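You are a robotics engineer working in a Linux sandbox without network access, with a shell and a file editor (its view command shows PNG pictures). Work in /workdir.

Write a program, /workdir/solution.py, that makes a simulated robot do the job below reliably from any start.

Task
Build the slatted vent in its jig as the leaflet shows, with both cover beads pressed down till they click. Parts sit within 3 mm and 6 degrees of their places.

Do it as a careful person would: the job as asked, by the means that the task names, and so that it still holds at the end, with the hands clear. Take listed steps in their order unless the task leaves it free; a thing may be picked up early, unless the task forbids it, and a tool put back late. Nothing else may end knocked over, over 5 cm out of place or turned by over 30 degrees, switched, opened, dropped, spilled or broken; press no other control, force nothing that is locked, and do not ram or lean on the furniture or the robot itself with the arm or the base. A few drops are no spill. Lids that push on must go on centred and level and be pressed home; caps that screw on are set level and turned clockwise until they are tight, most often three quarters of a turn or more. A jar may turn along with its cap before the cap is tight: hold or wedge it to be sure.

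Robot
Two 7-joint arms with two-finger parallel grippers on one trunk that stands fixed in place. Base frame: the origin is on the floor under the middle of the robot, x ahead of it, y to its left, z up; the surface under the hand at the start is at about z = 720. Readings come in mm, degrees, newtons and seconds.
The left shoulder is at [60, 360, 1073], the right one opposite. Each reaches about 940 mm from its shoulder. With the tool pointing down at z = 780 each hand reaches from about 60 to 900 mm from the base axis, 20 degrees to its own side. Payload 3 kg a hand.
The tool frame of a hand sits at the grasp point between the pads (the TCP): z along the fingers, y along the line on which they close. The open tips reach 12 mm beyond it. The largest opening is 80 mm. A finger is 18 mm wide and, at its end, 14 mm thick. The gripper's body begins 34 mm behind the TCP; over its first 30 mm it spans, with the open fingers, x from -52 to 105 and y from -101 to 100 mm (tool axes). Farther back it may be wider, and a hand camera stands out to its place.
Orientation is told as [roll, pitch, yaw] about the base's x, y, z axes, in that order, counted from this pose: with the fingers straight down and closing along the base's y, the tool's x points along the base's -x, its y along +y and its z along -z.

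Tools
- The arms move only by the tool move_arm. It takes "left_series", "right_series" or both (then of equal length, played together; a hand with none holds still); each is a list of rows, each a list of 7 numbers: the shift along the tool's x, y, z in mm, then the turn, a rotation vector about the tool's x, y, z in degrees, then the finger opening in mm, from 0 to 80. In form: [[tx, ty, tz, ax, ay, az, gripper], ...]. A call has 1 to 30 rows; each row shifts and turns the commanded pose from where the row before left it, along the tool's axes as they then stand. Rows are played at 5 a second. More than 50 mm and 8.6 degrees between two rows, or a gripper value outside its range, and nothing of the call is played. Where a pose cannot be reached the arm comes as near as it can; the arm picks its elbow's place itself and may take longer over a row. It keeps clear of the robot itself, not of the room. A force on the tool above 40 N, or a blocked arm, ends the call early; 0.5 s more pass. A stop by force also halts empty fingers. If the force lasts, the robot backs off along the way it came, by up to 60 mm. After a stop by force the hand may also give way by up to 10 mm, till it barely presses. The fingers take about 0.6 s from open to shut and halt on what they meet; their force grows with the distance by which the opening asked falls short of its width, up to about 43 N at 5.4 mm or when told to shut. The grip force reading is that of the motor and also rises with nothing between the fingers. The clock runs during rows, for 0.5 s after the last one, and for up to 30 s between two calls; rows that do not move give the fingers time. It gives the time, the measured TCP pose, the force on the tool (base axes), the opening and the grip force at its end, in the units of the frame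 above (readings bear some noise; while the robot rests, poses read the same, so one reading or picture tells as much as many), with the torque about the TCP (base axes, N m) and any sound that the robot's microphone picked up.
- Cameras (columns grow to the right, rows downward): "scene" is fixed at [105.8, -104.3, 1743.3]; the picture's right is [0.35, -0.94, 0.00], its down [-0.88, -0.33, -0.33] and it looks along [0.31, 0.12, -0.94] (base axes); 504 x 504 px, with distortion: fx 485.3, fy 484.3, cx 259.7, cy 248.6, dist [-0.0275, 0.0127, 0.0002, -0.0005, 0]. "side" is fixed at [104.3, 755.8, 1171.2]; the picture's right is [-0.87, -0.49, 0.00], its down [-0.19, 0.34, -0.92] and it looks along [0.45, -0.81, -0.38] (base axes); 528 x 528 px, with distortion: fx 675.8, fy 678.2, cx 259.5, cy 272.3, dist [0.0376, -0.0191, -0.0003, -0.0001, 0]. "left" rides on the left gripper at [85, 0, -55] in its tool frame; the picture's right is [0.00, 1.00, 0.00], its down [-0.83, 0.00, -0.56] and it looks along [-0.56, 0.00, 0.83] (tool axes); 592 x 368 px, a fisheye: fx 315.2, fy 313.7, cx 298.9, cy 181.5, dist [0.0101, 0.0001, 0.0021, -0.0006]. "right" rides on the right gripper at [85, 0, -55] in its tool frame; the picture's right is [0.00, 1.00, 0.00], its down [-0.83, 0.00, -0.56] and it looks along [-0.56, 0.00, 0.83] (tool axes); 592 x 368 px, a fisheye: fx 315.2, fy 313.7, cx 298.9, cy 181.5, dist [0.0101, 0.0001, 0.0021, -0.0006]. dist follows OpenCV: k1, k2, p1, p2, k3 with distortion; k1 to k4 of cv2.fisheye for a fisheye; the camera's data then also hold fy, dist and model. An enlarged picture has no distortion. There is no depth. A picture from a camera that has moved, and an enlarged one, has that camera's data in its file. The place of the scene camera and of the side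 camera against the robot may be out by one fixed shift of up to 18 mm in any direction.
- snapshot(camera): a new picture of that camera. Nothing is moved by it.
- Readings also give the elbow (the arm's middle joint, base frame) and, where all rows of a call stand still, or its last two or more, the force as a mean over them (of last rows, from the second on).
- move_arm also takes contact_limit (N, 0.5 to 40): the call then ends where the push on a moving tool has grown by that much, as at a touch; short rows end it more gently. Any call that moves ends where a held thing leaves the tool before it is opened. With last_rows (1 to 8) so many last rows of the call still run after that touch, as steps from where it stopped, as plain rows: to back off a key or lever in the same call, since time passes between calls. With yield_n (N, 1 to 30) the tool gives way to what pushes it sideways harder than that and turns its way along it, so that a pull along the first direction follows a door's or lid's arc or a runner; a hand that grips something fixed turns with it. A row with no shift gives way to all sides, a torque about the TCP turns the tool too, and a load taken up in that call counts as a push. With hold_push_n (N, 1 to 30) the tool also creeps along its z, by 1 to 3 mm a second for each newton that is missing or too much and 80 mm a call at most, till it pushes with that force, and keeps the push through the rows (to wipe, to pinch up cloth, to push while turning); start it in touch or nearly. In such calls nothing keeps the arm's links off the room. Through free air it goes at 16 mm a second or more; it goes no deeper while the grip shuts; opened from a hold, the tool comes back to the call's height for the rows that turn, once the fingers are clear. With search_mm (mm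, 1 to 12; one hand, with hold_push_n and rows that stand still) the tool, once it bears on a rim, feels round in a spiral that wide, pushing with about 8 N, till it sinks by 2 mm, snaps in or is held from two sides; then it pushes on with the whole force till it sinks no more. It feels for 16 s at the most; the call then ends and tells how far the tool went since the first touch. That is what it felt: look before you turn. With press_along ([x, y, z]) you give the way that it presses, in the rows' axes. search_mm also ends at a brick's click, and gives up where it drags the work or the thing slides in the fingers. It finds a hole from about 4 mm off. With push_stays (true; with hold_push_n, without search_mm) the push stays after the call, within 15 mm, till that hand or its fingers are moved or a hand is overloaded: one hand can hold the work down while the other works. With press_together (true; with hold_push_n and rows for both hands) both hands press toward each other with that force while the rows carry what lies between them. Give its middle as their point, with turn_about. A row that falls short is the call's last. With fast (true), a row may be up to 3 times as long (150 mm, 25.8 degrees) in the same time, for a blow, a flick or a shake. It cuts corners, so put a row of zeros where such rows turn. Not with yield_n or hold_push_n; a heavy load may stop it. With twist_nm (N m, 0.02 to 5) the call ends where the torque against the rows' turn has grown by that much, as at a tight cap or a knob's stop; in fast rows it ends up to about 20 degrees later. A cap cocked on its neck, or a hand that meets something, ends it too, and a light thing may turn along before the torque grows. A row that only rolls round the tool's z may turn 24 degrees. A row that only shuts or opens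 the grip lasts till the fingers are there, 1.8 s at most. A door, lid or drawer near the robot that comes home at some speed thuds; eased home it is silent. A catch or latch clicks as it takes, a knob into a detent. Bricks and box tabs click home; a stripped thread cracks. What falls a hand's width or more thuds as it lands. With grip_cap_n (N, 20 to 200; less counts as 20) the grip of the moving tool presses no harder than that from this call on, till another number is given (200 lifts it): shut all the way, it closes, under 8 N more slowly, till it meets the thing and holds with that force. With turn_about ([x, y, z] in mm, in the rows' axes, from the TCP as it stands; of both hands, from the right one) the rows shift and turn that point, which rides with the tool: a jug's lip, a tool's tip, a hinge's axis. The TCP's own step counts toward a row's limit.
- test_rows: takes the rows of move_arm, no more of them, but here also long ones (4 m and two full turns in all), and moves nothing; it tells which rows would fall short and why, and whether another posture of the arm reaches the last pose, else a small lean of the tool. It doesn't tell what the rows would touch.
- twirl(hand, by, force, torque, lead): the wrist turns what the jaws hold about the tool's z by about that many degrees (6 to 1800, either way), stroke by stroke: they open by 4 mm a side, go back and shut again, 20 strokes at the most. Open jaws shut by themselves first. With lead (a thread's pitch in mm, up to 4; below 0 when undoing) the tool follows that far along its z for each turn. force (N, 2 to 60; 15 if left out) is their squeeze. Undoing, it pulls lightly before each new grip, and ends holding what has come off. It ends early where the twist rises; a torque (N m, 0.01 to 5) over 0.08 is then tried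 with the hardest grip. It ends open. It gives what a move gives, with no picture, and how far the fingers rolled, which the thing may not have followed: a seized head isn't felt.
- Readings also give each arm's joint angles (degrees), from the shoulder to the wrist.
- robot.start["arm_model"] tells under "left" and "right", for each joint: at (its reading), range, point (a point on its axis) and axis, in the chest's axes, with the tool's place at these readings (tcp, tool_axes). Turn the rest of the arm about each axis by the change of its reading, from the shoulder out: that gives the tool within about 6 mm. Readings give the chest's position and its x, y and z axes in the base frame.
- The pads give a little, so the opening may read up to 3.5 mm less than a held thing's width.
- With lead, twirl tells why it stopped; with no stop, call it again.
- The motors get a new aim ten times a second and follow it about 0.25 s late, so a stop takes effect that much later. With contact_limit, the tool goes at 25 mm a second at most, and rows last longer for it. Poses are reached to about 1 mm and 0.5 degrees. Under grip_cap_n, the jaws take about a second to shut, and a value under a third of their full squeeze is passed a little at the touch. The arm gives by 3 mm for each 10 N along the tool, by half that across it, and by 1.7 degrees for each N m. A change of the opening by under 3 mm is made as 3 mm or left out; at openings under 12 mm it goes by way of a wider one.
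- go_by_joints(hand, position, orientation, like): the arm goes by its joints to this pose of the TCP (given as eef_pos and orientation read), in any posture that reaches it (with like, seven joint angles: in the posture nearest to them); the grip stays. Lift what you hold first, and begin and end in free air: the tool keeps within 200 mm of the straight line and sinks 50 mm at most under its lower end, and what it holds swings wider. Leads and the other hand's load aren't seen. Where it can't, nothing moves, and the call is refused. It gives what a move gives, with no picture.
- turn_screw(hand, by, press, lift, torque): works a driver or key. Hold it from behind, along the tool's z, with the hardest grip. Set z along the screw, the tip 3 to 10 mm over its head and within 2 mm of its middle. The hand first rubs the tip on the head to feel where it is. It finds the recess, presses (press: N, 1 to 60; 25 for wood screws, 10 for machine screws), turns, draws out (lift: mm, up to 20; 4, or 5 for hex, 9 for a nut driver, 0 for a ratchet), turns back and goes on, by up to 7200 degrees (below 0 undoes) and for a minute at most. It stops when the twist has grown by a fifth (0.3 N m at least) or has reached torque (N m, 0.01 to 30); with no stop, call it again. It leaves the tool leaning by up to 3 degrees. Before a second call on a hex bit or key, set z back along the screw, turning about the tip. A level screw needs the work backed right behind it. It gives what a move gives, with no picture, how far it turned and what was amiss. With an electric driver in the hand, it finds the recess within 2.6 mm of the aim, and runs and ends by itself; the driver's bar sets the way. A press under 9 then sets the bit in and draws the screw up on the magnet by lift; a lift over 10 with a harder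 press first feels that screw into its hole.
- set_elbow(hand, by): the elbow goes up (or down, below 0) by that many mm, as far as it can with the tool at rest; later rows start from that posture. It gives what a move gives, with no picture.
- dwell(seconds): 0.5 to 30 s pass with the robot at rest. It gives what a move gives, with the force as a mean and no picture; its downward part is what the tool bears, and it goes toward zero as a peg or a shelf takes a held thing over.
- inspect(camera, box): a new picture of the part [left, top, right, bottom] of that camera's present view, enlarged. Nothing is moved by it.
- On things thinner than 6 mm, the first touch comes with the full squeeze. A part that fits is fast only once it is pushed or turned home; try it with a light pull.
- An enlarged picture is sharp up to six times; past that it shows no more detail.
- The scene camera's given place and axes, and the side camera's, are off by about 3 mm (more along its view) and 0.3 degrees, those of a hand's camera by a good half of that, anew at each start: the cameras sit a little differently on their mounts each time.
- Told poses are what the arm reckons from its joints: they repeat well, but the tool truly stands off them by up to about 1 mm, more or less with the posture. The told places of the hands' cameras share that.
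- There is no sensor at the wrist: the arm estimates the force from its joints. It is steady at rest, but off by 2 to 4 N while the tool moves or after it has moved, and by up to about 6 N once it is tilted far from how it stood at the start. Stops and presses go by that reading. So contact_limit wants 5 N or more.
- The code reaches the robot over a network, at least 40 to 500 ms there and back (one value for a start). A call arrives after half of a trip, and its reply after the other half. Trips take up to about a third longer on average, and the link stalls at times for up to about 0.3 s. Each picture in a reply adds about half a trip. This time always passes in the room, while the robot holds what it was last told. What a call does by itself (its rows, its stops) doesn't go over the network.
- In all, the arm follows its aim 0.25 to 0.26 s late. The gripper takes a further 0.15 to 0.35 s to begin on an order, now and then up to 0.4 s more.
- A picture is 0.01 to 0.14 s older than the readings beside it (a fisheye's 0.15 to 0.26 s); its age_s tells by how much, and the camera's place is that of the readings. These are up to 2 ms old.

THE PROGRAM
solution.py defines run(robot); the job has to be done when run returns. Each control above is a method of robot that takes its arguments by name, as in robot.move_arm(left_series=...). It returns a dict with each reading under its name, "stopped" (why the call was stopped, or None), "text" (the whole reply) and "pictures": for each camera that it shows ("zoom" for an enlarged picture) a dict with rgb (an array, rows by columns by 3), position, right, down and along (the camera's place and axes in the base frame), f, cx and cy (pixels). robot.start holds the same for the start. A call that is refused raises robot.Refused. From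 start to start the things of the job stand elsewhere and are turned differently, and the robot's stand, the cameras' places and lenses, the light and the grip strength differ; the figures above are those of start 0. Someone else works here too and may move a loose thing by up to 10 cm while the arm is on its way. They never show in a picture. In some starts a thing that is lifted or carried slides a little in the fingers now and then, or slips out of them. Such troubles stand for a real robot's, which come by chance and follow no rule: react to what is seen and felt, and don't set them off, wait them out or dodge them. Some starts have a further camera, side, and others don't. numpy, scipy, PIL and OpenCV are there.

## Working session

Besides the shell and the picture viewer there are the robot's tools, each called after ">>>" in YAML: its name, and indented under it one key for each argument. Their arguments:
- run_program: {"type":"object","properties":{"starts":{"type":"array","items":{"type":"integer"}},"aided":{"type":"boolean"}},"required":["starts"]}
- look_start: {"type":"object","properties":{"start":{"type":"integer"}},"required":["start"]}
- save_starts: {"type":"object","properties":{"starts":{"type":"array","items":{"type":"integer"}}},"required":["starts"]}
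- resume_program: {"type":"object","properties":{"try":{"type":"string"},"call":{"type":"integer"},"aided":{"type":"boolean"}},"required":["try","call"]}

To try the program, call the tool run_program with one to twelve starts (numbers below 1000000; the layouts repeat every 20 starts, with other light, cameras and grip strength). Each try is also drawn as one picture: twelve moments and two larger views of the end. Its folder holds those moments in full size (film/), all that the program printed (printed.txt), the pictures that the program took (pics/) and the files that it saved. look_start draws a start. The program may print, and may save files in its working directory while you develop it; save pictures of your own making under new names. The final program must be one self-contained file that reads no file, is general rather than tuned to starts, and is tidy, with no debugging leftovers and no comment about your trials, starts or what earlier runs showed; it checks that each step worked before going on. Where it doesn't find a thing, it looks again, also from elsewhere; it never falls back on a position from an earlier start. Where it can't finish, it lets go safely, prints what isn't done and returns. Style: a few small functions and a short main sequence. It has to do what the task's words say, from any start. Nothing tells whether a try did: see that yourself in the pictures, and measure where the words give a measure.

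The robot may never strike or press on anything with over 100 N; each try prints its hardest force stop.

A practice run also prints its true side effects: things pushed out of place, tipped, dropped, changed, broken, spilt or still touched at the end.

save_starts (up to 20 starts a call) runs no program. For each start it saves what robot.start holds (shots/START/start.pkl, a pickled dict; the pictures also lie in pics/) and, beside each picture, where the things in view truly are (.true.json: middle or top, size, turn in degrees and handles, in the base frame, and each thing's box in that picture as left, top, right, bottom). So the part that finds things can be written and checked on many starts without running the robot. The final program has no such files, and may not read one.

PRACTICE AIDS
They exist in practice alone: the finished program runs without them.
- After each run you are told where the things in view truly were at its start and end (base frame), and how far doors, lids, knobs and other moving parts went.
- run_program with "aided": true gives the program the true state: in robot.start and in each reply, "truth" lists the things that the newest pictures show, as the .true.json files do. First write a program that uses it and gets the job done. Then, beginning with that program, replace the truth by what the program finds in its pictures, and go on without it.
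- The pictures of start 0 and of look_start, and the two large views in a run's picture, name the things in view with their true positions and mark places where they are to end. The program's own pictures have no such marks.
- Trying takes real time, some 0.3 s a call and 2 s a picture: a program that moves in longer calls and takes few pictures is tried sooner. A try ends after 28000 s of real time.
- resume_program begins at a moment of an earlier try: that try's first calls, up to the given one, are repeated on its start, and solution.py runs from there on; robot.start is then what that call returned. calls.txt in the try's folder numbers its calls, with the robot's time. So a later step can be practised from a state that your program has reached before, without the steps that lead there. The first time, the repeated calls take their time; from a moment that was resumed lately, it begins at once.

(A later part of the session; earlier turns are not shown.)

```bash
cd /workdir/runs; echo S15; cut -c1-175 012_start15/log.txt | awk '$1>190' | grep -v "survey\|sight_jig" | head -64; grep -h REACH 012_*/log.txt | cut -c1-200 | head; grep -h REFUSED 012_*/log.txt | head -3
```

```text
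S15
190.2 LOOK v032 call 146 insert l w 5.1 [600.1 -41.9 811.9  30.3   0.   -0.2] [ 48  54  -8  74 -16  74  50]
190.2    fit sight_grip 0.80 shift [ 0.01 -0.01  0.    0.   -0.   -0.03] | slat est-true [-0.4 -0.9 -0.1] tilt 29
190.2    best sight_grip 0.84 [-0.05 -0.01  0.19  0.   -0.04 -0.04] | slat est-true [-0.4 -1.   0. ] tilt 29
193.4    guarded insert left [-0.59  0.43  0.13  0.17  0.2  -0.07] False
199.0 LOOK v033 call 152 is_seated l w 60.2 [599.8 -16.6 825.    0.    0.2   0. ] [ 33  38   2 102  -2  40  36]
199.0    fit is_seated 0.75 shift [-0.    0.   -0.41 -0.    0.    0.06] | slat est-true [-0.9  0.   1.2] tilt 40
203.2    SIGHT slat [ 28.37 234.44  -1.07  -0.01  -0.    90.04] q [0.84] [0.84 0.79 0.77 0.74 0.73 0.71 0.68 0.67 0.65 0.65] | slat est-true [-0.6 -1.2  0.4] tilt 0
209.1 LOOK v035 call 158 look_closely l w 15.6 [629.  274.1 844.1   0.2  -0.3 -89.9] [ -5  25  13 122 -10  34 -75]
209.1    best look_closely 0.90 [ 0.63  0.2  -0.01  0.   -0.    0.02] | slat est-true [-0.4 -1.8  0.4] tilt 0
212.4    guarded pick left [-0.07 -0.05 -0.11  0.1   0.1  -0.17] False
213.9 LOOK v036 call 163 pick l w 5.1 [628.4 273.1 773.9  -0.1   0.1 -89.9] [ -3  34  10 120 -13  27 -72]
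213.9    fit pick 0.76 shift [ 0.19 -0.17  0.07 -0.   -0.01  0.08] | slat est-true [-0.6 -2.  -0.5] tilt 0
219.3 LOOK v037 call 166 insert l w 5.1 [599.6 -72.3 813.3  29.8  -0.2  -0. ] [ 50  59  -8  65 -14  78  50]
219.3    fit sight_grip 0.78 shift [ 0.01 -0.02  0.   -0.   -0.    0.1 ] | slat est-true [-0.2 -0.6 -0.6] tilt 30
219.3    best sight_grip 0.83 [-0.06 -0.02  0.22 -0.   -0.01  0.11] | slat est-true [-0.2 -0.8 -0.4] tilt 30
222.2    guarded insert left [-1.16  0.43 -2.82  0.03  0.69 -0.05] False
228.2 LOOK v038 call 172 is_seated l w 60.2 [599.9 -46.8 825.1   0.3  -0.1  -0.1] [36 40  1 97 -2 42 38]
228.2    fit is_seated 0.34 shift [ 0.01  0.   -2.49 -0.   -0.01 -0.33] | slat est-true [ -1.3  17.3 -20.7] tilt 43
228.2 PRINT the slat does not sit in its place
233.8    SIGHT slat [ 70.58 234.96  -1.06  -0.     0.    90.01] q [0.85] [0.85 0.8  0.76 0.74 0.73 0.72 0.67 0.67 0.53 0.52] | slat est-true [-0.4 -0.8  0.4] tilt 0
239.3 LOOK v040 call 178 look_closely l w 15.6 [669.7 273.3 842.8  -0.1  -0.2 -90.3] [ -5  31  13 112 -11  38 -75]
239.3    best look_closely 0.91 [ 1.48 -0.19 -0.01 -0.    0.   -0.06] | slat est-true [-0.6 -2.3  0.4] tilt 0
242.4    guarded pick left [ 0.76 -0.37 -0.1  -0.1   0.1   0.02] False
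244.0 LOOK v041 call 183 pick l w 5.1 [670.2 273.6 774.1  -0.3  -0.2 -90.2] [ -3  39  11 110 -13  32 -74]
244.0    fit pick 0.72 shift [-0.26 -0.26  0.08  0.   -0.01  0.03] | slat est-true [-0.9 -2.  -0.5] tilt 0
249.3 LOOK v042 call 186 insert l w 4.8 [599.  -70.8 812.9  30.2  -0.4  -0.5] [ 50  58  -9  66 -14  78  49]
249.3    fit sight_grip 0.46 shift [ 0.04  0.05 -0.    0.   -0.   -0.09] | slat est-true [-0.2 -3.9  3. ] tilt 35
249.3    best sight_grip 0.70 [-4.53  0.04 -1.99 -0.    0.44  0.  ] | slat est-true [-4.9 -2.8  1.2] tilt 35
253.0    call 189 stop: stopped in row 5 (left hand): the force on the tool changed by as much heard: None [603.4, -69.3, 807.3] [-1.0, 1.1, 2.2]
253.0    guarded insert left [ -0.63  -0.16 -10.16   0.29  -0.18   0.2 ] True
254.2 LOOK v043 call 191 insert l w 4.8 [602.1 -73.1 812.   29.6  -0.7  -0.6] [ 50  59  -9  65 -14  77  49]
254.2    fit sight_grip 0.44 shift [-0.25  0.13 -0.    0.    0.    0.03] | slat est-true [-4.9 -5.2  2.3] tilt 40
254.2    best sight_grip 0.68 [-0.81  0.08 -1.85  0.    0.28  0.02] | slat est-true [-5.6 -4.3  0.6] tilt 40
257.0    call 193 stop: stopped in row 5 (left hand): the force on the tool changed by as much heard: None [604.1, -68.6, 808.4] [0.0, -1.4, -1.4]
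257.0    guarded insert left [-0.58  0.39 -8.89  0.19  0.24 -0.09] True
258.2 LOOK v044 call 195 insert l w 4.4 [603.6 -73.1 814.2  29.8  -1.   -0.5] [ 50  59  -9  65 -15  78  49]
258.2    fit sight_grip 0.45 shift [-0.26 -0.13 -0.    0.    0.    0.32] | slat est-true [-7.3 -5.4  0.8] tilt 41
258.2    best sight_grip 0.73 [-4.54 -0.08 -0.66  0.01 -5.75 -0.09] | slat est-true [-9.8 -5.1  0.3] tilt 41
261.1    call 197 stop: stopped in row 6 (left hand): the held thing left the tool; the comman heard: None [609.0, -65.8, 800.0] [0.1, -0.9, -0.2]
261.1 PRINT left arm stopped: stopped in row 6 (left hand): the held thing left the tool; the commanded pose is now the measured one
269.4    SIGHT slat [-13.12 234.7   -1.09  -0.01  -0.    89.97] q [0.79] [0.79 0.71 0.7  0.65 0.63 0.54 0.53 0.49 0.48 0.44] | slat est-true [-0.1 -0.8  0.4] tilt 0
274.8 LOOK v046 call 205 look_closely l w 16.0 [586.8 274.2 844.7   0.2   0.1 -90. ] [  1  20   8 131  -6  30 -77]
274.8    best look_closely 0.91 [ 0.96 -0.29 -0.01  0.    0.    0.02] | slat est-true [-0.4 -1.8  0.4] tilt 0
277.9    guarded pick left [-0.29  0.32 -0.33 -0.2   0.1  -0.24] False
279.5 LOOK v047 call 210 pick l w 5.1 [586.9 273.  774.2   0.2   0.1 -89.9] [  2  30   6 129  -8  22 -74]
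279.5    fit pick 0.80 shift [ 0.2   0.35  0.05 -0.   -0.    0.25] | slat est-true [-0.1 -2.  -0.6] tilt 1
285.1 LOOK v048 call 213 insert l w 5.4 [598.3 -72.3 817.5  30.7  -0.5   0.3] [ 52  59 -12  65 -12  79  49]
285.1    fit sight_grip 0.45 shift [-0.21  0.16  0.   -0.    0.    0.88] | slat est-true [-1.8 -1.1 -1.4] tilt 35
285.1    best sight_grip 0.72 [-5.28 -0.21  1.06 -0.04 -7.79  1.  ] | slat est-true [-4.5 -2.  -0.6] tilt 35
290.9    call 219 stop: stopped in row 3 (left hand): the force on the tool changed by as much heard: None [604.6, -69.4, 808.7] [-1.7, 4.2, 4.7]
290.9    guarded insert left [  2.     0.82 -15.01  -0.14   0.17  -0.09] True
292.1 LOOK v049 call 221 insert l w 5.8 [604.8 -69.8 808.7  30.3   7.6   3. ] [ 48  68 -10  48  -7  91  44]
292.1    fit sight_grip 0.51 shift [ 0.16 -0.21  0.   -0.   -0.   -1.53] | slat est-true [-6.5 -4.1  1. ] tilt 41
292.1    best sight_grip 0.59 [-0.09  0.31 -6.87  0.09 -6.64 -1.96] | slat est-true [-4.7 -0.3 -4.6] tilt 41
297.7    call 227 stop: stopped in row 4 (left hand): the force on the tool changed by as much heard: None [603.9, -69.3, 808.3] [-0.6, 3.1, 3.6]
297.7    guarded insert left [  2.46  -0.35 -14.55  -0.37  -0.18   0.43] True
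298.9 LOOK v050 call 229 insert l w 5.8 [604.2 -69.2 808.8  30.2   6.6   4.4] [ 48  67 -10  50  -7  90  46]
298.9    fit sight_grip 0.56 shift [-0.06 -0.27 -0.   -0.    0.   -1.39] | slat est-true [-7.1 -4.9  0.8] tilt 41
298.9    best sight_grip 0.62 [ -0.69   1.    -6.45   0.01 -10.92  -1.15] | slat est-true [-4.4 -0.7 -3.9] tilt 41
301.5    call 231 stop: stopped in row 4 (left hand): the force on the tool changed by as much heard: None [604.4, -69.3, 809.2] [-0.6, 4.7, 3.4]
301.5    guarded insert left [  2.07   1.1  -15.39  -0.48   0.02   0.08] True
302.7 LOOK v051 call 233 insert l w 6.5 [604.3 -70.2 808.3  29.9   5.8   5.6] [ 48  66 -10  51  -7  89  48]
302.7    fit sight_grip 0.56 shift [-0.21 -0.09  0.    0.    0.   -1.16] | slat est-true [-7.1 -5.1  0.2] tilt 43
302.7    best sight_grip 0.62 [-8.59  0.07  1.29  0.01  0.63 -1.  ] | slat est-true [-15.7  -5.6   1.4] tilt 43
604.7    REACH right hand row 17 (row 17: the arm would meet the other arm; short by 39.0 mm and 6.0 degrees)
665.8    REACH right hand row 17 (row 17: the arm would meet the other arm; short by 34.0 mm and 5.0 degrees)
667.2    REACH left hand  row 1 (row 1: the arm would meet the other arm; short by 4.0 mm and 0.0 degrees)
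431.5    REACH right hand row 19 (row 19: the arm would meet the other arm; short by 33.0 mm and 5.0 degrees)
432.9    REACH left hand  row 1 (row 1: the arm would meet the other arm; short by 10.0 mm and 0.0 degrees)
373.2    REACH left hand  row 2 (row 2: the arm would meet the robot's body; short by 18.0 mm and 0.0 degrees)
374.2    REACH left hand  row 1 (row 1: joint 4 at its end (1 is at the shoulder); short by 24.0 mm and 0.0 degrees)
375.1    REACH left hand  row 1 (row 1: joint 4 at its end (1 is at the shoulder); short by 7.0 mm and 0.0 degrees)
481.5    REACH right hand row 17 (row 17: the arm would meet the other arm; short by 36.0 mm and 5.0 degrees)
549.9    REACH right hand row 17 (row 17: the arm would meet the other arm; short by 34.0 mm and 5.0 degrees)
```

```bash
cd /workdir/dev/src; wc -l *; cat a_head.py b_kit.py
```

```text
   69 a_head.py
   62 b_kit.py
  115 c_see.py
  102 d_arm.py
  226 e_job.py
   80 z_debug.py
  654 total
"""Builds the slatted vent: far stile, two rails, six slats and two cover beads.

Everything is found with the hand cameras, by laying the parts' edges over the picture.
Poses are 4 x 4 matrices in mm and degrees. A part's frame lies in the middle of its top
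face with x along it; the jig's frame lies midway between the stiles' top faces, with x
toward the far stile.
"""
from collections import namedtuple
from itertools import product

import cv2
import numpy as np
from numpy.linalg import inv, norm
from scipy.spatial.transform import Rotation


# ---------------------------------------------------------------- geometry

def pose(at=(0, 0, 0), rpy=(0, 0, 0)):
    T = np.eye(4)
    T[:3, :3] = Rotation.from_euler("xyz", rpy, degrees=True).as_matrix()
    T[:3, 3] = at
    return T


def apply(T, points):
    return np.asarray(points, float) @ T[:3, :3].T + T[:3, 3]


def raised(T, by):
    return pose((0, 0, by)) @ T


def turn_of(T):
    return Rotation.from_matrix(T[:3, :3]).as_rotvec(degrees=True)


def yaw_of(T):
    return np.degrees(np.arctan2(T[1, 0], T[0, 0]))


def line(*corners, z=0.0, longest=4.0):
    """A run of edges through the corners, cut into short pieces."""
    corners = np.array([(*corner, z)[:3] for corner in corners], float)
    pieces = []
    for a, b in zip(corners, corners[1:]):
        cuts = np.linspace(a, b, int(np.ceil(norm(b - a) / longest)) + 1)
        pieces += zip(cuts, cuts[1:])
    return np.array(pieces)


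def oblong(x0, x1, y0, y1, z=0.0):
    return line((x0, y0), (x1, y0), (x1, y1), (x0, y1), (x0, y0), z=z)


def ring(x, y, radius, z=0.0):
    angles = np.arange(9) * np.pi / 4
    return line(*zip(x + radius * np.cos(angles), y + radius * np.sin(angles)), z=z)


def both(edges, mirror):
    return np.vstack([edges, edges * mirror])


def block(T, size):
    """The box that a part of this size fills at the pose T."""
    return T, np.multiply(size, (-0.5, -0.5, -1)), np.multiply(size, (0.5, 0.5, 0))


# ---------------------------------------------------------------- the kit and the hand

TABLE, BOARD, FRAME = 720, 17, 36          # the table's top; heights of the board and the frame
MOUTHS = np.arange(6) * 30 - 88.6          # where the slots open, along a stile
PINS = (-60, 60)
DOWN = pose(rpy=(0, 180, 0))
FAR, NEAR = pose((75, 0, 0), (0, 0, 90)), pose((-75, 0, 0), (0, 0, 90))


def stile_edges():
    socket = np.array([(5.6, 10), (7.9, -0.3), (-7.9, -0.3), (-5.6, 10)])
    mouth = np.array([(6.3, 10), (6.3, 3), (-6.3, 3.5), (-6.3, 10)])
    cuts = [socket + (108, 0), *(mouth + (x, 0) for x in MOUTHS[::-1]), socket - (108, 0)]
    rim = line((-125, 10), (-125, -10), (125, -10), (125, 10), *np.vstack(cuts), (-125, 10))
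    return np.vstack([rim, *(ring(x, 0, 2, 8) for x in PINS)])


def rail_edges():
    half = line((-64.5, -9.2), (64.5, -9.2), (64.5, -5.1), (75, -7.7), (75, 7.7), (64.5, 5.1), (64.5, 9.2))
    return both(half, (-1, -1, 1))


def slat_edges():
    end = line((71.5, -3, 0), (71.5, -3, -35), (71.5, 3, -35), (71.5, 3, 0), longest=9)
    return np.vstack([oblong(-71.5, 71.5, -3, 3), both(end, (-1, 1, 1))])


def bead_edges():
    return np.vstack([oblong(-125, 125, -11.1, 11.1), *(ring(x, 0, 3.6) for x in PINS)])


def jig_edges():
    screws = [ring(x, y, 2.6, -23.7) for x, y in ((92, 42), (60, 132.3), (84, 132.3))]
    stops = both(np.vstack([oblong(52.4, 91.6, 126, 138.6, -24), *screws]), (1, -1, 1))
    fence, plate = oblong(85.6, 98.6, -70, 70, -24), oblong(-64, 64, -89.5, 89.5, -32)
    return np.vstack([apply(NEAR, NEAR_STILE), stops, fence, plate])


def pad_edges(opening):
    """The rims of the finger pads that the hand's camera sees, in the tool's frame."""
    rims = [((9, 9.1, -5.9), (9, 9.1, 6)), ((8, 8, -6.9), (-8, 8, -6.9)),
            ((9, 2.5, 8), (9, 8.1, 8)), ((-9, 2.5, -6.6), (-9, 7, -6.6))]
    return both(np.vstack([line(*rim, longest=2.5) for rim in rims]) + (0, opening / 2, 0), (1, -1, 1))


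def hand_blocks(tool, opening):
    finger = [(-0.5, 16, -8, 13), (8, 22, -16, -7), (11, 28, -36, -15)]
    boxes = [((-11, side * (opening / 2 + y0), z0), (11, side * (opening / 2 + y1), z1))
             for side in (-1, 1) for y0, y1, z0, z1 in finger]
    return [(tool, np.array(a), np.array(b)) for a, b in boxes + [((-30, -102, -100), (20, 102, -34))]]


Part = namedtuple("Part", "name edges size hold rests")    # hold: the TCP over the top face
STILE = Part("far stile", stile_edges(), (250, 20, 36), -8, (BOARD, 0))
RAIL = Part("rail", rail_edges(), (150, 18, 35.5), 0, (BOARD, 0))
SLAT = Part("slat", slat_edges(), (143, 6, 35), 2, (BOARD, 0))
BEAD = Part("cover bead", bead_edges(), (250, 22, 9), 4.5, (BOARD + 12, BOARD, 0))
NEAR_STILE = STILE.edges * (1, -1, 1)
STILES = np.vstack([apply(NEAR, NEAR_STILE), apply(FAR, STILE.edges)])
JIG = jig_edges()
```

```bash
cd /workdir/dev/src; cat c_see.py d_arm.py
```

```text
# ---------------------------------------------------------------- seeing

def sample(image, uv):
    return cv2.remap(image, uv.astype(np.float32), None, cv2.INTER_LINEAR, borderMode=cv2.BORDER_REPLICATE)


def sides_of(edges):
    """Sorts pieces of edge into a model's two long sides (0, 1) and its two ends (2, 3)."""
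    run, middle = np.abs(edges[:, 1] - edges[:, 0]), edges.mean(1) - edges.mean((0, 1))
    return np.where(run[:, 0] > 5 * norm(run[:, 1:], axis=1), middle[:, 1] > 0, 2 + (middle[:, 0] > 0))


def best_of(fits):
    return max(fits, key=lambda fit: fit[1])


class View:
    """A picture, the pose of its camera, and the boxes that hide things in it."""

    def __init__(self, picture, eye, blocks):
        self.tones = cv2.GaussianBlur(np.log(picture["rgb"].astype(np.float32) + 25), (0, 0), 0.8)
        self.f, self.centre = picture["f"], np.array([picture["cx"], picture["cy"]])
        self.eye, self.blocks = eye, blocks

    def project(self, points):
        local = apply(inv(self.eye), points)
        return local[..., :2] / np.maximum(local[..., 2:], 1.0) * self.f + self.centre

    def sees(self, points, blocks=()):
        uv = self.project(points)
        seen = ((uv > 4) & (uv < np.array(self.tones.shape[1::-1]) - 5)).all(-1)
        for T, corner, opposite in [*self.blocks, *blocks]:
            eye = apply(inv(T), self.eye[:3, 3])
            ray = apply(inv(T), points) - eye + 1e-9
            a, b = (corner - eye) / ray, (opposite - eye) / ray
            seen &= np.minimum(a, b).max(-1) > np.minimum(np.maximum(a, b).min(-1), 0.995)
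        return seen

    def edges_near(self, ends, reach):
        """For each piece: its normal in the picture, and place and strength of the edges beside it."""
        along = ends[:, 1] - ends[:, 0]
        normal = along[:, ::-1] * (1, -1) / (norm(along, axis=1, keepdims=True) + 1e-9)
        offsets = np.arange(-reach, reach + 0.1, 0.5)
        spots = ends[:, None, 0] + along[:, None] * np.linspace(0.1, 0.9, 7)[:, None]
        uv = spots[:, :, None] + normal[:, None, None] * offsets[:, None]
        profile = sample(self.tones, uv.reshape(-1, len(offsets), 2)).reshape(len(ends), 7, -1, 3).mean(1)
        slope = norm(profile[:, 3:] - profile[:, :-3], axis=2) / 1.5
        before, here, after = slope[:, :-2], slope[:, 1:-1], slope[:, 2:]
        peak = (here > before) & (here >= after)
        where = offsets[1:-4] + 0.75 + 0.25 * (before - after) / np.minimum(before - 2 * here + after, -1e-9)
        return normal, np.where(peak, where, 0), peak * here ** 2 / (here ** 2 + 0.02 ** 2)

    def fit(self, edges, T, slack, size=None, blurs=(2.0, 1.0, 0.5, 0.25)):
        """Draws a model from the pose T onto the picture's edges; gives the pose and how well it fits.

        slack tells how far each of the six coordinates may be out. With size, the model hides itself.
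        """
        slack, shift = np.array(slack, float), np.zeros(6)
        placed = lambda s: T @ pose(s[:3], s[3:])
        for blur in blurs:
            middles = apply(placed(shift), edges.mean(1))
            seen = self.sees(middles, [block(placed(shift), size)] if size else [])
            if seen.sum() < 12:
                return T, 0.0
            ends = self.project(apply(placed(shift), edges[seen]))
            spread = np.maximum(blur * self.f / norm(middles[seen] - self.eye[:3, 3], axis=1), 0.8)[:, None]
            normal, where, strength = self.edges_near(ends, min(np.ceil(3 * spread.max()) + 2, 60))
            moved = lambda s: ((self.project(apply(placed(s), edges[seen])) - ends).mean(1) * normal).sum(1)
            J = np.stack([moved(shift + 0.01 * axis) / 0.01 for axis in np.eye(6)], 1) / spread
            for _ in range(6):
                miss = (where - moved(shift)[:, None]) / spread
                match = strength * np.exp(-miss ** 2 / 2)
                share = match / (match.sum(1, keepdims=True) + 0.15)
                shift += np.linalg.solve(J.T * share.sum(1) @ J + np.diag(slack ** -2),
                                         J.T @ (share * miss).sum(1) - shift / slack ** 2)
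        sides, support = sides_of(edges)[seen], match.max(1)
        if DEBUG is not None: DEBUG.update(ends=ends, sup=support, side=sides, pieces=edges[seen], normal=normal, res=(share*miss*spread).sum(1)/(share.sum(1)+1e-9)*norm(middles[seen] - self.eye[:3, 3], axis=1)/self.f)  #DBG
        per_side = [(support[sides == side].sum() + 0.6) / ((sides == side).sum() + 1) for side in range(4)]
        return placed(shift), np.prod(per_side) ** 0.25

    def edge_maps(self, middle, half):
        """The level plane round a point in 1 mm cells: how much edge there is in each of 16 directions."""
        steps = np.arange(-half, half + 1.0)
        plane = np.dstack([*np.meshgrid(steps, steps), np.zeros((len(steps),) * 2)]) + middle
        gy, gx = np.gradient(cv2.GaussianBlur(sample(self.tones, self.project(plane)), (0, 0), 0.6), axis=(0, 1))
        a, b = (gx * gx - gy * gy).sum(2), (2 * gx * gy).sum(2)
        power, near = np.hypot(a, b), np.ones((3, 3))
        seen = cv2.resize(self.sees(plane[::4, ::4]).astype(np.float32), power.shape)
        scale = seen / (0.3 * (cv2.dilate(power, near) + 0.02 ** 2))
        return [cv2.dilate((np.maximum(-a * np.cos(turn) - b * np.sin(turn) - 0.7 * power, 0) * scale).astype(np.float32), near)
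                for turn in np.arange(16) * np.pi / 8]

    def search(self, edges, middle, radius, yaws, count=8):
        """The likeliest level poses of a model's top outline within radius of a point, at its height."""
        top = edges[(edges[..., 2] == 0).all(1)]
        sides, margin, span = sides_of(top), int(norm(top, axis=2).max()) + 1, 2 * radius + 1
        maps = self.edge_maps(middle, radius + margin)
        best, best_yaw = np.zeros((2, radius + 1, radius + 1))
        for yaw in yaws:
            turned = apply(pose(rpy=(0, 0, yaw)), top)
            run, spots = turned[:, 1] - turned[:, 0], np.rint(turned.mean(1)).astype(int) + margin
            ways = np.rint(np.arctan2(run[:, 1], run[:, 0]) * 16 / np.pi).astype(int) % 16
            sums = np.zeros((4, *best.shape), np.float32)
            for side, way, (x, y, _) in zip(sides, ways, spots):
                sums[side] += maps[way][y:y + span:2, x:x + span:2]
            score = (sums / np.bincount(sides)[:, None, None] + [[[0]], [[0]], [[0.4]], [[0.4]]]).prod(0)
            best_yaw[score > best], best = yaw, np.maximum(best, score)
        found = []
        for _ in range(count):
            y, x = np.unravel_index(best.argmax(), best.shape)
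            found.append(pose(middle + (2 * x - radius, 2 * y - radius, 0), (0, 0, best_yaw[y, x])))
            cv2.circle(best, (int(x), int(y)), 3, 0, -1)
        return found


# ---------------------------------------------------------------- moving

class Trouble(Exception):
    """A step has not gone as it should."""


def rows_between(a, b, step):
    move = inv(a) @ b
    shift, turn = move[:3, 3], turn_of(move)
    count = int(np.ceil(max(norm(shift) / step, norm(turn) / 8, 1)))
    return [[*Rotation.from_rotvec(-turn * i / count, degrees=True).apply(shift / count), *turn / count]
            for i in range(count)]


class Arm:
    def __init__(self, robot, hand):
        self.robot, self.hand, self.side = robot, hand, 1 if hand == "left" else -1
        self.opening, self.sounds, self.calibrated = 80, [], False
        self.read(robot.start)
        eye, picture = np.eye(4), robot.start["pictures"][hand]
        eye[:3] = np.transpose([picture[key] for key in ("right", "down", "along", "position")])
        self.mount = inv(self.tool) @ eye

    def read(self, reply):
        self.tool = pose(reply[self.hand + "_eef_pos"], reply[self.hand + "_orientation"]) @ DOWN
        self.width = reply[self.hand + "_gripper_width"]
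        self.sounds.append(str(reply.get("heard", "")))

    def go(self, *goals, opening=None, step=40, rest=0, **limits):
        """Moves the tool through the goals; tells whether a touch ended the move."""
        self.opening = self.opening if opening is None else opening
        rows = [row for a, b in zip((self.tool, *goals), goals) for row in rows_between(a, b, step)]
        rows = [[float(value) for value in (*row, self.opening)] for row in rows + [[0] * 6] * rest]
        for first in range(0, len(rows), 30):
            reply = self.robot.move_arm(**{self.hand + "_series": rows[first:first + 30]}, **limits)
            self.read(reply)
            if reply["stopped"] and (not limits or "left the tool" in reply["stopped"]):
                raise Trouble(f"{self.hand} arm stopped: {reply['stopped']}")
            if reply["stopped"]:
                return True
        return False

    def bearing(self, T):
        """Distance of a tool pose from the shoulder, and its yaw counted from the wrist's middle."""
        x, y = T[0, 3] - 60, T[1, 3] - 360 * self.side
        twist = yaw_of(T @ DOWN) - np.degrees(np.arctan2(y, x)) + 45 * self.side
        return np.hypot(x, y), (twist + 180) % 360 - 180

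    def strain(self, T):
        """How much of the arm's reach or of its wrist's travel a tool pose takes up."""
        reach, twist = self.bearing(T)
        return max(reach / 790, abs(twist) / 164)

    def travel(self, goal, over, **options):
        """Goes up to a height, across, and down to the goal, turning the way that the wrist allows."""
        start, end = (raised(T, max(0, over - T[2, 3])) for T in (self.tool, goal))
        turn = (yaw_of(end @ DOWN) - yaw_of(start @ DOWN) + 180) % 360 - 180
        turn += 360 * round((self.bearing(end)[1] - self.bearing(start)[1] - turn) / 360)
        midway = pose((start[:3, 3] + end[:3, 3]) / 2, (0, 0, yaw_of(start @ DOWN) + turn / 2)) @ DOWN
        self.go(start, midway, end, goal, rest=2, **options)

    def settle(self, goal, within=0.5):
        """Creeps up on a pose until the ends of what the hand holds stand where they should."""
        ends = [(-70, 0, 30), (70, 0, 30)]
        for share in (1, 0.6, 0.6, 0.6, 0.6):
            move = inv(self.tool) @ goal
            self.go(self.tool @ pose(move[:3, 3] * share, turn_of(move) * share))
            miss = norm((apply(inv(goal) @ self.tool, ends) - ends)[:, :2], axis=1).max()
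            if miss < within:
                break
        if miss > 3:
            raise Trouble(f"{self.hand} arm falls {miss:.0f} mm short")

    def fly(self, at):
        """Takes the empty hand to a place high over the bench, and unwinds the arm on the way."""
        self.go(raised(self.tool, max(0, TABLE + 200 - self.tool[2, 3])), opening=80)
        try:
            self.read(self.robot.go_by_joints(hand=self.hand, position=[float(value) for value in at],
                                              orientation=[0, 0, 0], like=[0, 0, 0, 130, 0, 50, 0]))
            self.go(rest=2)
        except self.robot.Refused:
            self.travel(pose(at) @ DOWN, at[2])

    def park(self):
        spot = (420, 480 * self.side, TABLE + 290)
        if norm(self.tool[:3, 3] - spot) > 20:
            self.fly(spot)

    def look(self, blocks=()):
        picture = self.robot.inspect(camera=self.hand, box=[112, 0, 480, 368])["pictures"]["zoom"]
        return View(picture, self.tool @ self.mount, [*hand_blocks(self.tool, self.width), *blocks])

    def calibrate(self):
        """Learns how the camera sits on the hand from where it sees the finger pads."""
        view = self.look()
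        view.blocks = []
        seen, quality = best_of(view.fit(pad_edges(self.width), self.tool @ pose((x, 0, z)), (3, 3, 3, 0.17, 0.17, 0.17))
                                for x, z in product((-2.5, 0, 2.5), repeat=2))
        if quality > 0.7:
            self.mount, self.calibrated = inv(seen) @ view.eye, True
```

```bash
cd /workdir/dev/src; cat e_job.py z_debug.py; cat ../build.sh ../lib.py ../data.py
```

```text
# ---------------------------------------------------------------- the job

Step = namedtuple("Step", "part seat entry supply")    # seat, entry and supply in the jig's frame


def leaflet():
    """The steps in their order. entry is the pose in which a part is let go, and how far it goes in to get there."""
    yield Step(STILE, FAR, (FAR, 12, 2), (180, 40))
    for y in (-108, 108):
        seat = pose((0, y, -0.5))
        yield Step(RAIL, seat, (seat, 36, 3), (40, -260))
    for y in (*MOUTHS[2::-1], *MOUTHS[:2:-1]):
        seat = pose((0, y + 13.6, -16.4), (40, 0, 0)) @ pose((0, 0, 17.5))
        yield Step(SLAT, seat, (pose((0, y + 0.5, 0), (30, 0, 0)) @ pose((0, 0, 26)), 11, 5), (50, 235))
    for stile in (FAR, NEAR):
        yield Step(BEAD, raised(stile, 9), (raised(stile, 9), 8, 5), (40, -280))


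class Bench:
    def __init__(self, robot):
        self.arms = [Arm(robot, hand) for hand in ("left", "right")]
        self.jig, self.built, self.taken = None, [(NEAR, STILE)], None

    def blocks(self):
        return [block(self.jig @ seat, part.size) for seat, part in self.built]

    def use(self, arm):
        for other in self.arms:
            if other is not arm:
                other.park()
        return arm

    def arm_for(self, goal):
        return self.use(min(self.arms, key=lambda arm: arm.bearing(goal)[0]))

    def survey(self, spot, over, blocks=()):
        """A view from above of the bench round a spot."""
        goal = pose((spot[0] - 0.3 * over, spot[1], TABLE + BOARD + FRAME + over)) @ DOWN
        arm = self.arm_for(goal)
        arm.fly(goal[:3, 3])
        if not arm.calibrated:
            arm.calibrate()
        return arm.look(blocks)

    def find_jig(self):
        for spot in ((480, 50), (380, 250), (380, -200), (680, 250), (680, -200), (700, 0), (300, 0)):
            view = self.survey(spot, 300)
            stiles = view.search(NEAR_STILE, np.array([*spot, TABLE + BOARD + FRAME]), 240, range(0, 360, 2))
            jig, quality = best_of(view.fit(JIG, T @ inv(NEAR), (3, 3, 5, 0.2, 0.2, 2)) for T in stiles)
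            if quality > 0.5:
                jig, quality = self.survey(jig[:2, 3], 140).fit(JIG, jig, (3, 3, 3, 0.1, 0.1, 1))
            if quality > 0.6:
                self.jig = pose(jig[:3, 3], (0, 0, yaw_of(jig)))
                return
        raise Trouble("the jig is not to be seen")

    def is_built_in(self, T):
        return any((np.abs(apply(inv(self.jig @ seat), T[:3, 3])) < (part.size[0] / 2, 14, 40)).all()
                   for seat, part in self.built)

    def sightings(self, part, near):
        """Poses at which a loose part seems to stand, from ever farther viewpoints round a place."""
        grid = [apply(self.jig, (x, y, 0)) for x in (-50, 150) for y in range(-420, 421, 210)]
        for spot in [near, *sorted(grid, key=lambda spot: norm(spot - near))][:3]:
            view, fits = self.survey(spot, 250, self.blocks()), []
            for rest in part.rests:
                level = self.jig[2, 3] - FRAME - BOARD + rest + part.size[2]
                yaws = range(0, 360 if part is STILE else 180, 2)
                fits += [view.fit(part.edges, T, (3, 3, 0.2, 0.1, 0.1, 2), part.size)
                         for T in view.search(part.edges, np.array([*spot[:2], level]), 200, yaws)]
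            shown = []
            for T, quality in sorted(fits, key=lambda fit: -fit[1]):
                if quality > 0.6 and not self.is_built_in(T) and all(norm(T[:2, 3] - p) > 12 for p in shown):
                    shown.append(T[:2, 3])
                    yield T

    def choose_grip(self, step, T):
        """The arm that takes a part at T to its seat most easily, the part's pose as it faces that arm, and the grip."""
        options = []
        for arm, turn in product(self.arms, (0,) if step.part is STILE else (0, 180)):
            backward = arm.side > 0 and abs(yaw_of(step.seat)) > 45
            grip = pose((0, 0, step.part.hold), (0, 0, 180 * backward)) @ DOWN
            facing = T @ pose(rpy=(0, 0, turn))
            strains = sorted([arm.strain(facing @ grip), arm.strain(self.jig @ step.seat @ grip)], reverse=True)
            options.append(((strains[0] + 0.1 * strains[1], abs(arm.bearing(facing @ grip)[1])), arm, facing, grip))
        return min(options, key=lambda option: option[0])[1:]

    def look_closely(self, arm, part, T, grip):
        """Hovers over a sighting; gives the part's pose if it is there."""
        arm.travel(raised(T @ grip, 70), self.jig[2, 3] + 70, opening=max(part.size[1] + 7, 16))
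        view = arm.look(self.blocks())
        starts = [T, *view.search(part.edges, T[:3, 3], 16, yaw_of(T) + np.arange(-8, 9, 2), 3)]
        T, quality = best_of(view.fit(part.edges, start, (3, 3, 0.1, 0.05, 0.05, 2), part.size) for start in starts)
        return pose(T[:3, 3], (0, 0, yaw_of(T))) if quality > 0.6 else None

    def pick(self, step, near):
        """Finds a loose part and lifts it; gives the arm and the tool's pose on the part."""
        part = step.part
        for sighting in self.sightings(part, near):
            arm, T, grip = self.choose_grip(step, sighting)
            T = self.look_closely(self.use(arm), part, T, grip)
            if T is not None:
                break
        else:
            raise Trouble(f"no {part.name} is to be seen")
        self.last_seen = T[:3, 3]
        arm.go(raised(T @ grip, 22 - part.hold))
        arm.settle(raised(T @ grip, 16 - part.hold), 0.8)
        if arm.go(T @ grip, step=8, contact_limit=10):
            raise Trouble(f"the fingers do not get down beside the {part.name}")
        arm.go(opening=0, rest=3)
        self.taken = arm, arm.tool
        T, quality = arm.look().fit(part.edges, T, (1.5, 1.5, 0.1, 0.02, 0.02, 1), part.size)
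        if quality < 0.5 or abs(arm.width - part.size[1]) > 4:
            raise Trouble(f"the {part.name} is not in the fingers")
        grip = inv(T) @ arm.tool
        arm.go(raised(arm.tool, 45), step=15)
        return arm, grip

    def sight_grip(self, arm, view, part, grip):
        """Where the tool holds the part now: it may have slid in the fingers."""
        T = arm.tool @ inv(grip)
        firm, quality = view.fit(part.edges, T, (0.3, 0.5, 0.02, 0.02, 0.02, 0.5), part.size, (1.0, 0.5, 0.25))
        slid, better = best_of(view.fit(part.edges, T @ pose((x, 0, z), (0, pitch, 0)), (3, 0.5, 2, 0.02, 2, 0.5), part.size)
                               for x, z, pitch in product((-6, 0, 6), (0, -5), (-6, 0, 6)))
        return inv(slid if better > quality + (0.18 if part is SLAT else 0.06) else firm) @ arm.tool

    def sight_jig(self, view):
        """The jig as this view shows it, which takes the arm's own small errors into account."""
        guide = JIG if len(self.built) == 1 else STILES
        jig, quality = view.fit(guide, self.jig, (1.5, 1.5, 0.5, 0.05, 0.05, 0.1))
        if quality < 0.45:
            raise Trouble("the jig is not where it was")
        return jig

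    def insert(self, arm, step, grip):
        """Sets the held part into its place, trying a little to each side where it catches."""
        part, (entry, depth, enough) = step.part, step.entry
        aside = pose((-35 * np.sign(entry[0, 3]) if part is BEAD else 0, 0, 0))
        over = self.jig[2, 3] + 25 + part.size[2] + part.hold
        arm.travel(self.jig @ aside @ entry @ pose((0, 0, depth + 7)) @ grip, over)
        for attempt, nudge in enumerate(NUDGES):
            view = arm.look(self.blocks())
            grip = self.sight_grip(arm, view, part, grip)
            view.blocks.append(block(arm.tool @ inv(grip), part.size))
            if attempt == 0:
                jig = self.sight_jig(view)
            goal = jig @ entry @ pose((*nudge, 0))
            arm.settle(goal @ pose((0, 0, depth + 2.5)) @ grip)
            arm.go(goal @ pose((0, 0, -1)) @ grip, step=2.5, contact_limit=7)
            if (inv(goal) @ arm.tool @ inv(grip))[2, 3] < enough:
                return self.let_go(arm)
            arm.go(goal @ pose((0, 0, depth + 4)) @ grip, step=10, rest=2)
        raise Trouble(f"the {part.name} does not go in")

    def let_go(self, arm):
        self.taken = None
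        arm.go(opening=min(max(arm.width + 13, 20), 80), rest=3)
        arm.go(arm.tool @ pose((0, 0, -22)), step=15)

    def press(self, seat, spots, force):
        """Pushes a part home with the shut fingertips at these places along it."""
        arm = self.arm_for(self.jig @ seat)
        yaw = yaw_of(self.jig) - 90 * arm.side * (abs(yaw_of(seat)) > 45)
        for x in spots:
            tips = lambda gap: pose(apply(self.jig @ seat, (x, 0, gap)) + (0, 0, 12), (0, 0, yaw)) @ DOWN
            arm.travel(tips(22), self.jig[2, 3] + 45, opening=0)
            arm.go(tips(-14), step=2, contact_limit=force)
            arm.go(tips(22))

    def is_seated(self, arm, step):
        part, seat = step.part, step.seat
        yaw = yaw_of(self.jig) - 90 * arm.side * (abs(yaw_of(seat)) > 45)
        arm.travel(pose(apply(self.jig @ seat, (0, 0, 0)) + (0, 0, 55), (0, 0, yaw)) @ DOWN, 0, opening=60)
        view = arm.look(self.blocks())
        view.blocks.append(block(self.jig @ seat, part.size))
        place = self.sight_jig(view) @ seat
        view.blocks.pop()
        T, quality = view.fit(part.edges, place, (1, 0.03 if part is SLAT else 1, 2, 0.02, 0.1, 0.5), part.size)
        off = inv(place) @ T
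        return quality > 0.4 and norm(off[:3, 3]) < 4 and norm(turn_of(off)) < 3

    def fit_part(self, step):
        arm, grip = self.pick(step, self.last_seen)
        self.insert(arm, step, grip)
        if step.part is BEAD:
            self.press(step.seat, PINS, 30)
        if not self.is_seated(arm, step):
            raise Trouble(f"the {step.part.name} does not sit in its place")

    def recover(self):
        """Puts back what a hand still holds, and draws the hands away."""
        if self.taken:
            arm, origin = self.taken
            if arm.width > 3 and norm(arm.tool[:3, 3] - origin[:3, 3]) > 3:
                arm.travel(raised(origin, 20), self.jig[2, 3] + 65)
                arm.go(origin, step=4, contact_limit=7)
            self.let_go(arm)

    def do(self, step):
        self.last_seen = apply(self.jig, (*step.supply, 0))
        for _ in range(3):
            try:
                self.fit_part(step)
                self.built.append((step.seat, step.part))
                return
            except Trouble as trouble:
                print(trouble)
                self.recover()
        raise Trouble(f"a {step.part.name} could not be fitted")


NUDGES = [(0, 0), (0, 0.7), (0, -0.7), (0.8, 0), (-0.8, 0), (0, 1.4), (0, -1.4), (1.5, 0), (-1.5, 0)]


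def run(robot):
    bench = Bench(robot)
    try:
        bench.find_jig()
        for step in leaflet():
            bench.do(step)
        print("The vent is built.")
    except Trouble as trouble:
        print("Not done:", trouble)
    for arm in bench.arms:
        arm.park()


# ======== DEBUG HARNESS
import pickle, sys, traceback, time
np.set_printoptions(precision=2, suppress=True, linewidth=220)
DEBUG = None
_LOG = open('log.txt', 'a'); _N = [0]; _S = dict(time=0, truth=None, view=None)
def log(*a): print('%5.1f' % _S['time'], *a, file=_LOG, flush=True)
def _vec(T): return np.r_[T[:3, 3], turn_of(T)]
def _p(T): return np.r_[T[:3, 3], Rotation.from_matrix(T[:3, :3]).as_euler('xyz', degrees=True)]
class _Robot:
    def __init__(s, r): s.r = r; s.start = r.start; s.Refused = r.Refused; s.n = 0
    def __getattr__(s, name):
        def call(**kw):
            try: r = getattr(s.r, name)(**kw); s.n += 1
            except s.r.Refused as e: log('   REFUSED', name, str(e)[:150]); raise
            _S['time'] = r.get('time', _S['time'])
            if name == 'inspect': _S['truth'] = r.get('truth'); _S['pic'] = r['pictures']['zoom']
            if r.get('stopped') or r.get('heard'):
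                h = 'left' if 'left_series' in kw else 'right'
                log('   call', s.n, 'stop:', str(r.get('stopped'))[:70], 'heard:', r.get('heard'), r.get(h + '_eef_pos'), r.get(h + '_ft_force'))
            _S['n'] = s.n
            if 'time' in r: _S['r'] = r
            for k in r:
                if 'out of reach' in k: log('   REACH', k[:10], r[k])
            return r
        return call
_look = Arm.look
def _dlook(self, blocks=()):
    before = self.tool; v = _look(self, blocks); _N[0] += 1
    who = sys._getframe(1).f_code.co_name; p = dict(_S['pic']); p['rgb'] = cv2.imencode('.png', p['rgb'][:, :, ::-1])[1]
    pickle.dump(dict(pics=[p], eye=v.eye, blocks=v.blocks, tool=self.tool, w=self.width, hand=self.hand, truth=_S['truth'], jig=_S['bench'].jig, built=[(T, q.name) for T, q in _S['bench'].built]), open(f'v{_N[0]:03d}_{who}.pkl', 'wb'))
    log(f'LOOK v{_N[0]:03d} call', _S['n'], who, self.hand[0], 'w', self.width, _p(self.tool @ DOWN).round(1), np.round(_S['r'][self.hand + '_joint angles']).astype(int))
    _S['view'] = v; v.fits = []
    return v
Arm.look = _dlook
_fit = View.fit
def _dfit(self, edges, T, slack, size=None, *a, **k):
    R, q = _fit(self, edges, T, slack, size, *a, **k); f = sys._getframe(1)
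    who = f.f_code.co_name
    if who.startswith('<') or who in ('calibrate', 'sightings'): self.fits.append((R, q))
    else: log('   fit', who, '%.2f' % q, 'shift', _vec(inv(T) @ R), _truth(R, size))
    return R, q
View.fit = _dfit
_best = best_of
def best_of(fits):
    fits = list(fits); R, q = _best(fits); f = sys._getframe(1); part = f.f_locals.get('part'); T = f.f_locals.get('T')
    log('   best', f.f_code.co_name, '%.2f' % q, _vec(inv(T) @ R) if T is not None else _p(R), _truth(R, part.size if part else None))
    return R, q
def _truth(R, size):
    if not size or not _S['truth']: return ''
    c = apply(R, (0, 0, -size[2] / 2 + 4 * (size[2] == 36))); ts = [t for t in _S['truth'] if 'tilt' in t]
    if not ts: return ''
    t = min(ts, key=lambda t: norm(np.array(t['centre']) - c))
    return '| %s est-true %s tilt %s' % (t['name'].split()[-1], np.round(c - t['centre'], 1), t['tilt'])
_sight = Bench.sightings
def _dsight(self, part, near, *a, **k):
    for T in _sight(self, part, near, *a, **k):
        v = _S['view']; qs = sorted([q for _, q in v.fits], reverse=True)
        log('   SIGHT', part.name, _p(inv(self.jig) @ T), 'q', [round(float(q), 2) for R, q in v.fits if R is T], np.array(qs[:10]), _truth(T, part.size)); yield T
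Bench.sightings = _dsight
_go = Arm.go
def _dgo(self, *goals, **k):
    r = _go(self, *goals, **k)
    if 'contact_limit' in k: log('   guarded', sys._getframe(1).f_code.co_name, 'left', _vec(inv(goals[-1]) @ self.tool), r)
    return r
Arm.go = _dgo
_print = print
def print(*a, **k):
    if 'file' not in k: log('PRINT', *a)
    _print(*a, **k)
_init = Bench.__init__
def _dinit(self, robot): _S['bench'] = self; _S['r'] = robot.start; _init(self, robot)
Bench.__init__ = _dinit
_run = run
def run(robot):
    t = time.time()
    try: _run(_Robot(robot))
    except Exception: log(traceback.format_exc()); raise
    _print('calls', _S['n'], 'pics', _N[0], 'sim %.0f' % _S['time'], 'real %.0f' % (time.time() - t))
#!/bin/bash
# build.sh debug|final
cd /workdir/dev/src
if [ "$1" = final ]; then cat [a-y]_*.py | grep -v '#DBG' > /workdir/solution.py; else cat [a-z]_*.py | grep -v '#DBG' > /workdir/solution.py; fi
python -m py_compile /workdir/solution.py && wc -l /workdir/solution.py
import sys,glob,pickle,time; sys.path.insert(0,'/workdir/dev')
from data import load,grid
DEBUG={}
for _f in sorted(glob.glob('/workdir/dev/src/[a-y]_*.py')): exec(compile(open(_f).read(),_f,'exec'))
np.set_printoptions(precision=2,suppress=True,linewidth=200)
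def vec(T): return np.r_[T[:3,3],turn_of(T)]
def eye_of(p):
    E=np.eye(4); E[:3]=np.array([p[k] for k in('right','down','along','position')]).T; return E
def draw(v,dbgs,k=2):
    im=cv2.resize(v.rgb,None,fx=k,fy=k,interpolation=cv2.INTER_CUBIC)
    for d in dbgs:
        for e,s in zip(d.get('ends',[]),d.get('sup',[])):
            m=(e.mean(0)+.5)*k-.5; cv2.circle(im,tuple(int(x) for x in np.round(m*16)),36,(0,255,0) if s>.4 else (255,0,0),-1,cv2.LINE_AA,4)
    return im
BO=dict(enumerate([(460,40),(510,-10),(510,90),(610,-10),(510,40),(610,-10),(460,-10),(560,40),(610,90),(560,90),(610,90),(560,140),(460,-10),(610,-10),(460,90),(660,40),(510,-10),(460,-10),(510,140),(610,140)]))
def jig_true(s): b=BO[s%20]; return pose((b[0]-60,b[1],773))
_M={}
def old_view(s,f):
    "calibrated view of the aided data set; returns view, tool pose"
    d=load(f); h=d['hand']
    if (s,h) not in _M:
        r=pickle.load(open(f'/workdir/shots/{s}/start.pkl','rb'))
        told=inv(pose(r[h+'_eef_pos'],r[h+'_orientation'])@DOWN)@eye_of(r['pictures'][h])
        c=[load(g) for g in sorted(glob.glob(f'/workdir/runs/009_start{s}/d*survey.pkl'))[:-1]]
        c=max([x for x in c if x['hand']==h],key=lambda x:x['w'])
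        T,q=View(c['pics'][1],told,[]).fit(pad_edges(c['w']),np.eye(4),(3,3,3,.17,.17,.17),blurs=(3,2,1,.5,.25,.15))
        _M[s,h]=told,inv(T)@told
    told,true=_M[s,h]; p=d['pics'][1]; tool=eye_of(p)@inv(told)
    v=View(p,tool@true,hand_blocks(tool,d['w'])); v.rgb=p['rgb']; v.tool=tool; v.d=d
    return v
import pickle,glob,cv2,numpy as np
def load(f):
    d=pickle.load(open(f,'rb'))
    for p in d['pics']: p['rgb']=np.ascontiguousarray(cv2.imdecode(p['rgb'],1)[:,:,::-1])
    return d
def grid(ims,cols,size,out='/workdir/dev/v.png'):
    ims=[cv2.resize(i,(size,size*i.shape[0]//i.shape[1]),interpolation=cv2.INTER_AREA) for i in ims]
    h=max(i.shape[0] for i in ims); W=np.zeros((h*((len(ims)+cols-1)//cols),size*cols,3),np.uint8)
    for k,i in enumerate(ims): W[k//cols*h:k//cols*h+i.shape[0],k%cols*size:(k%cols+1)*size]=i
    cv2.imwrite(out,W[:,:,::-1])
```

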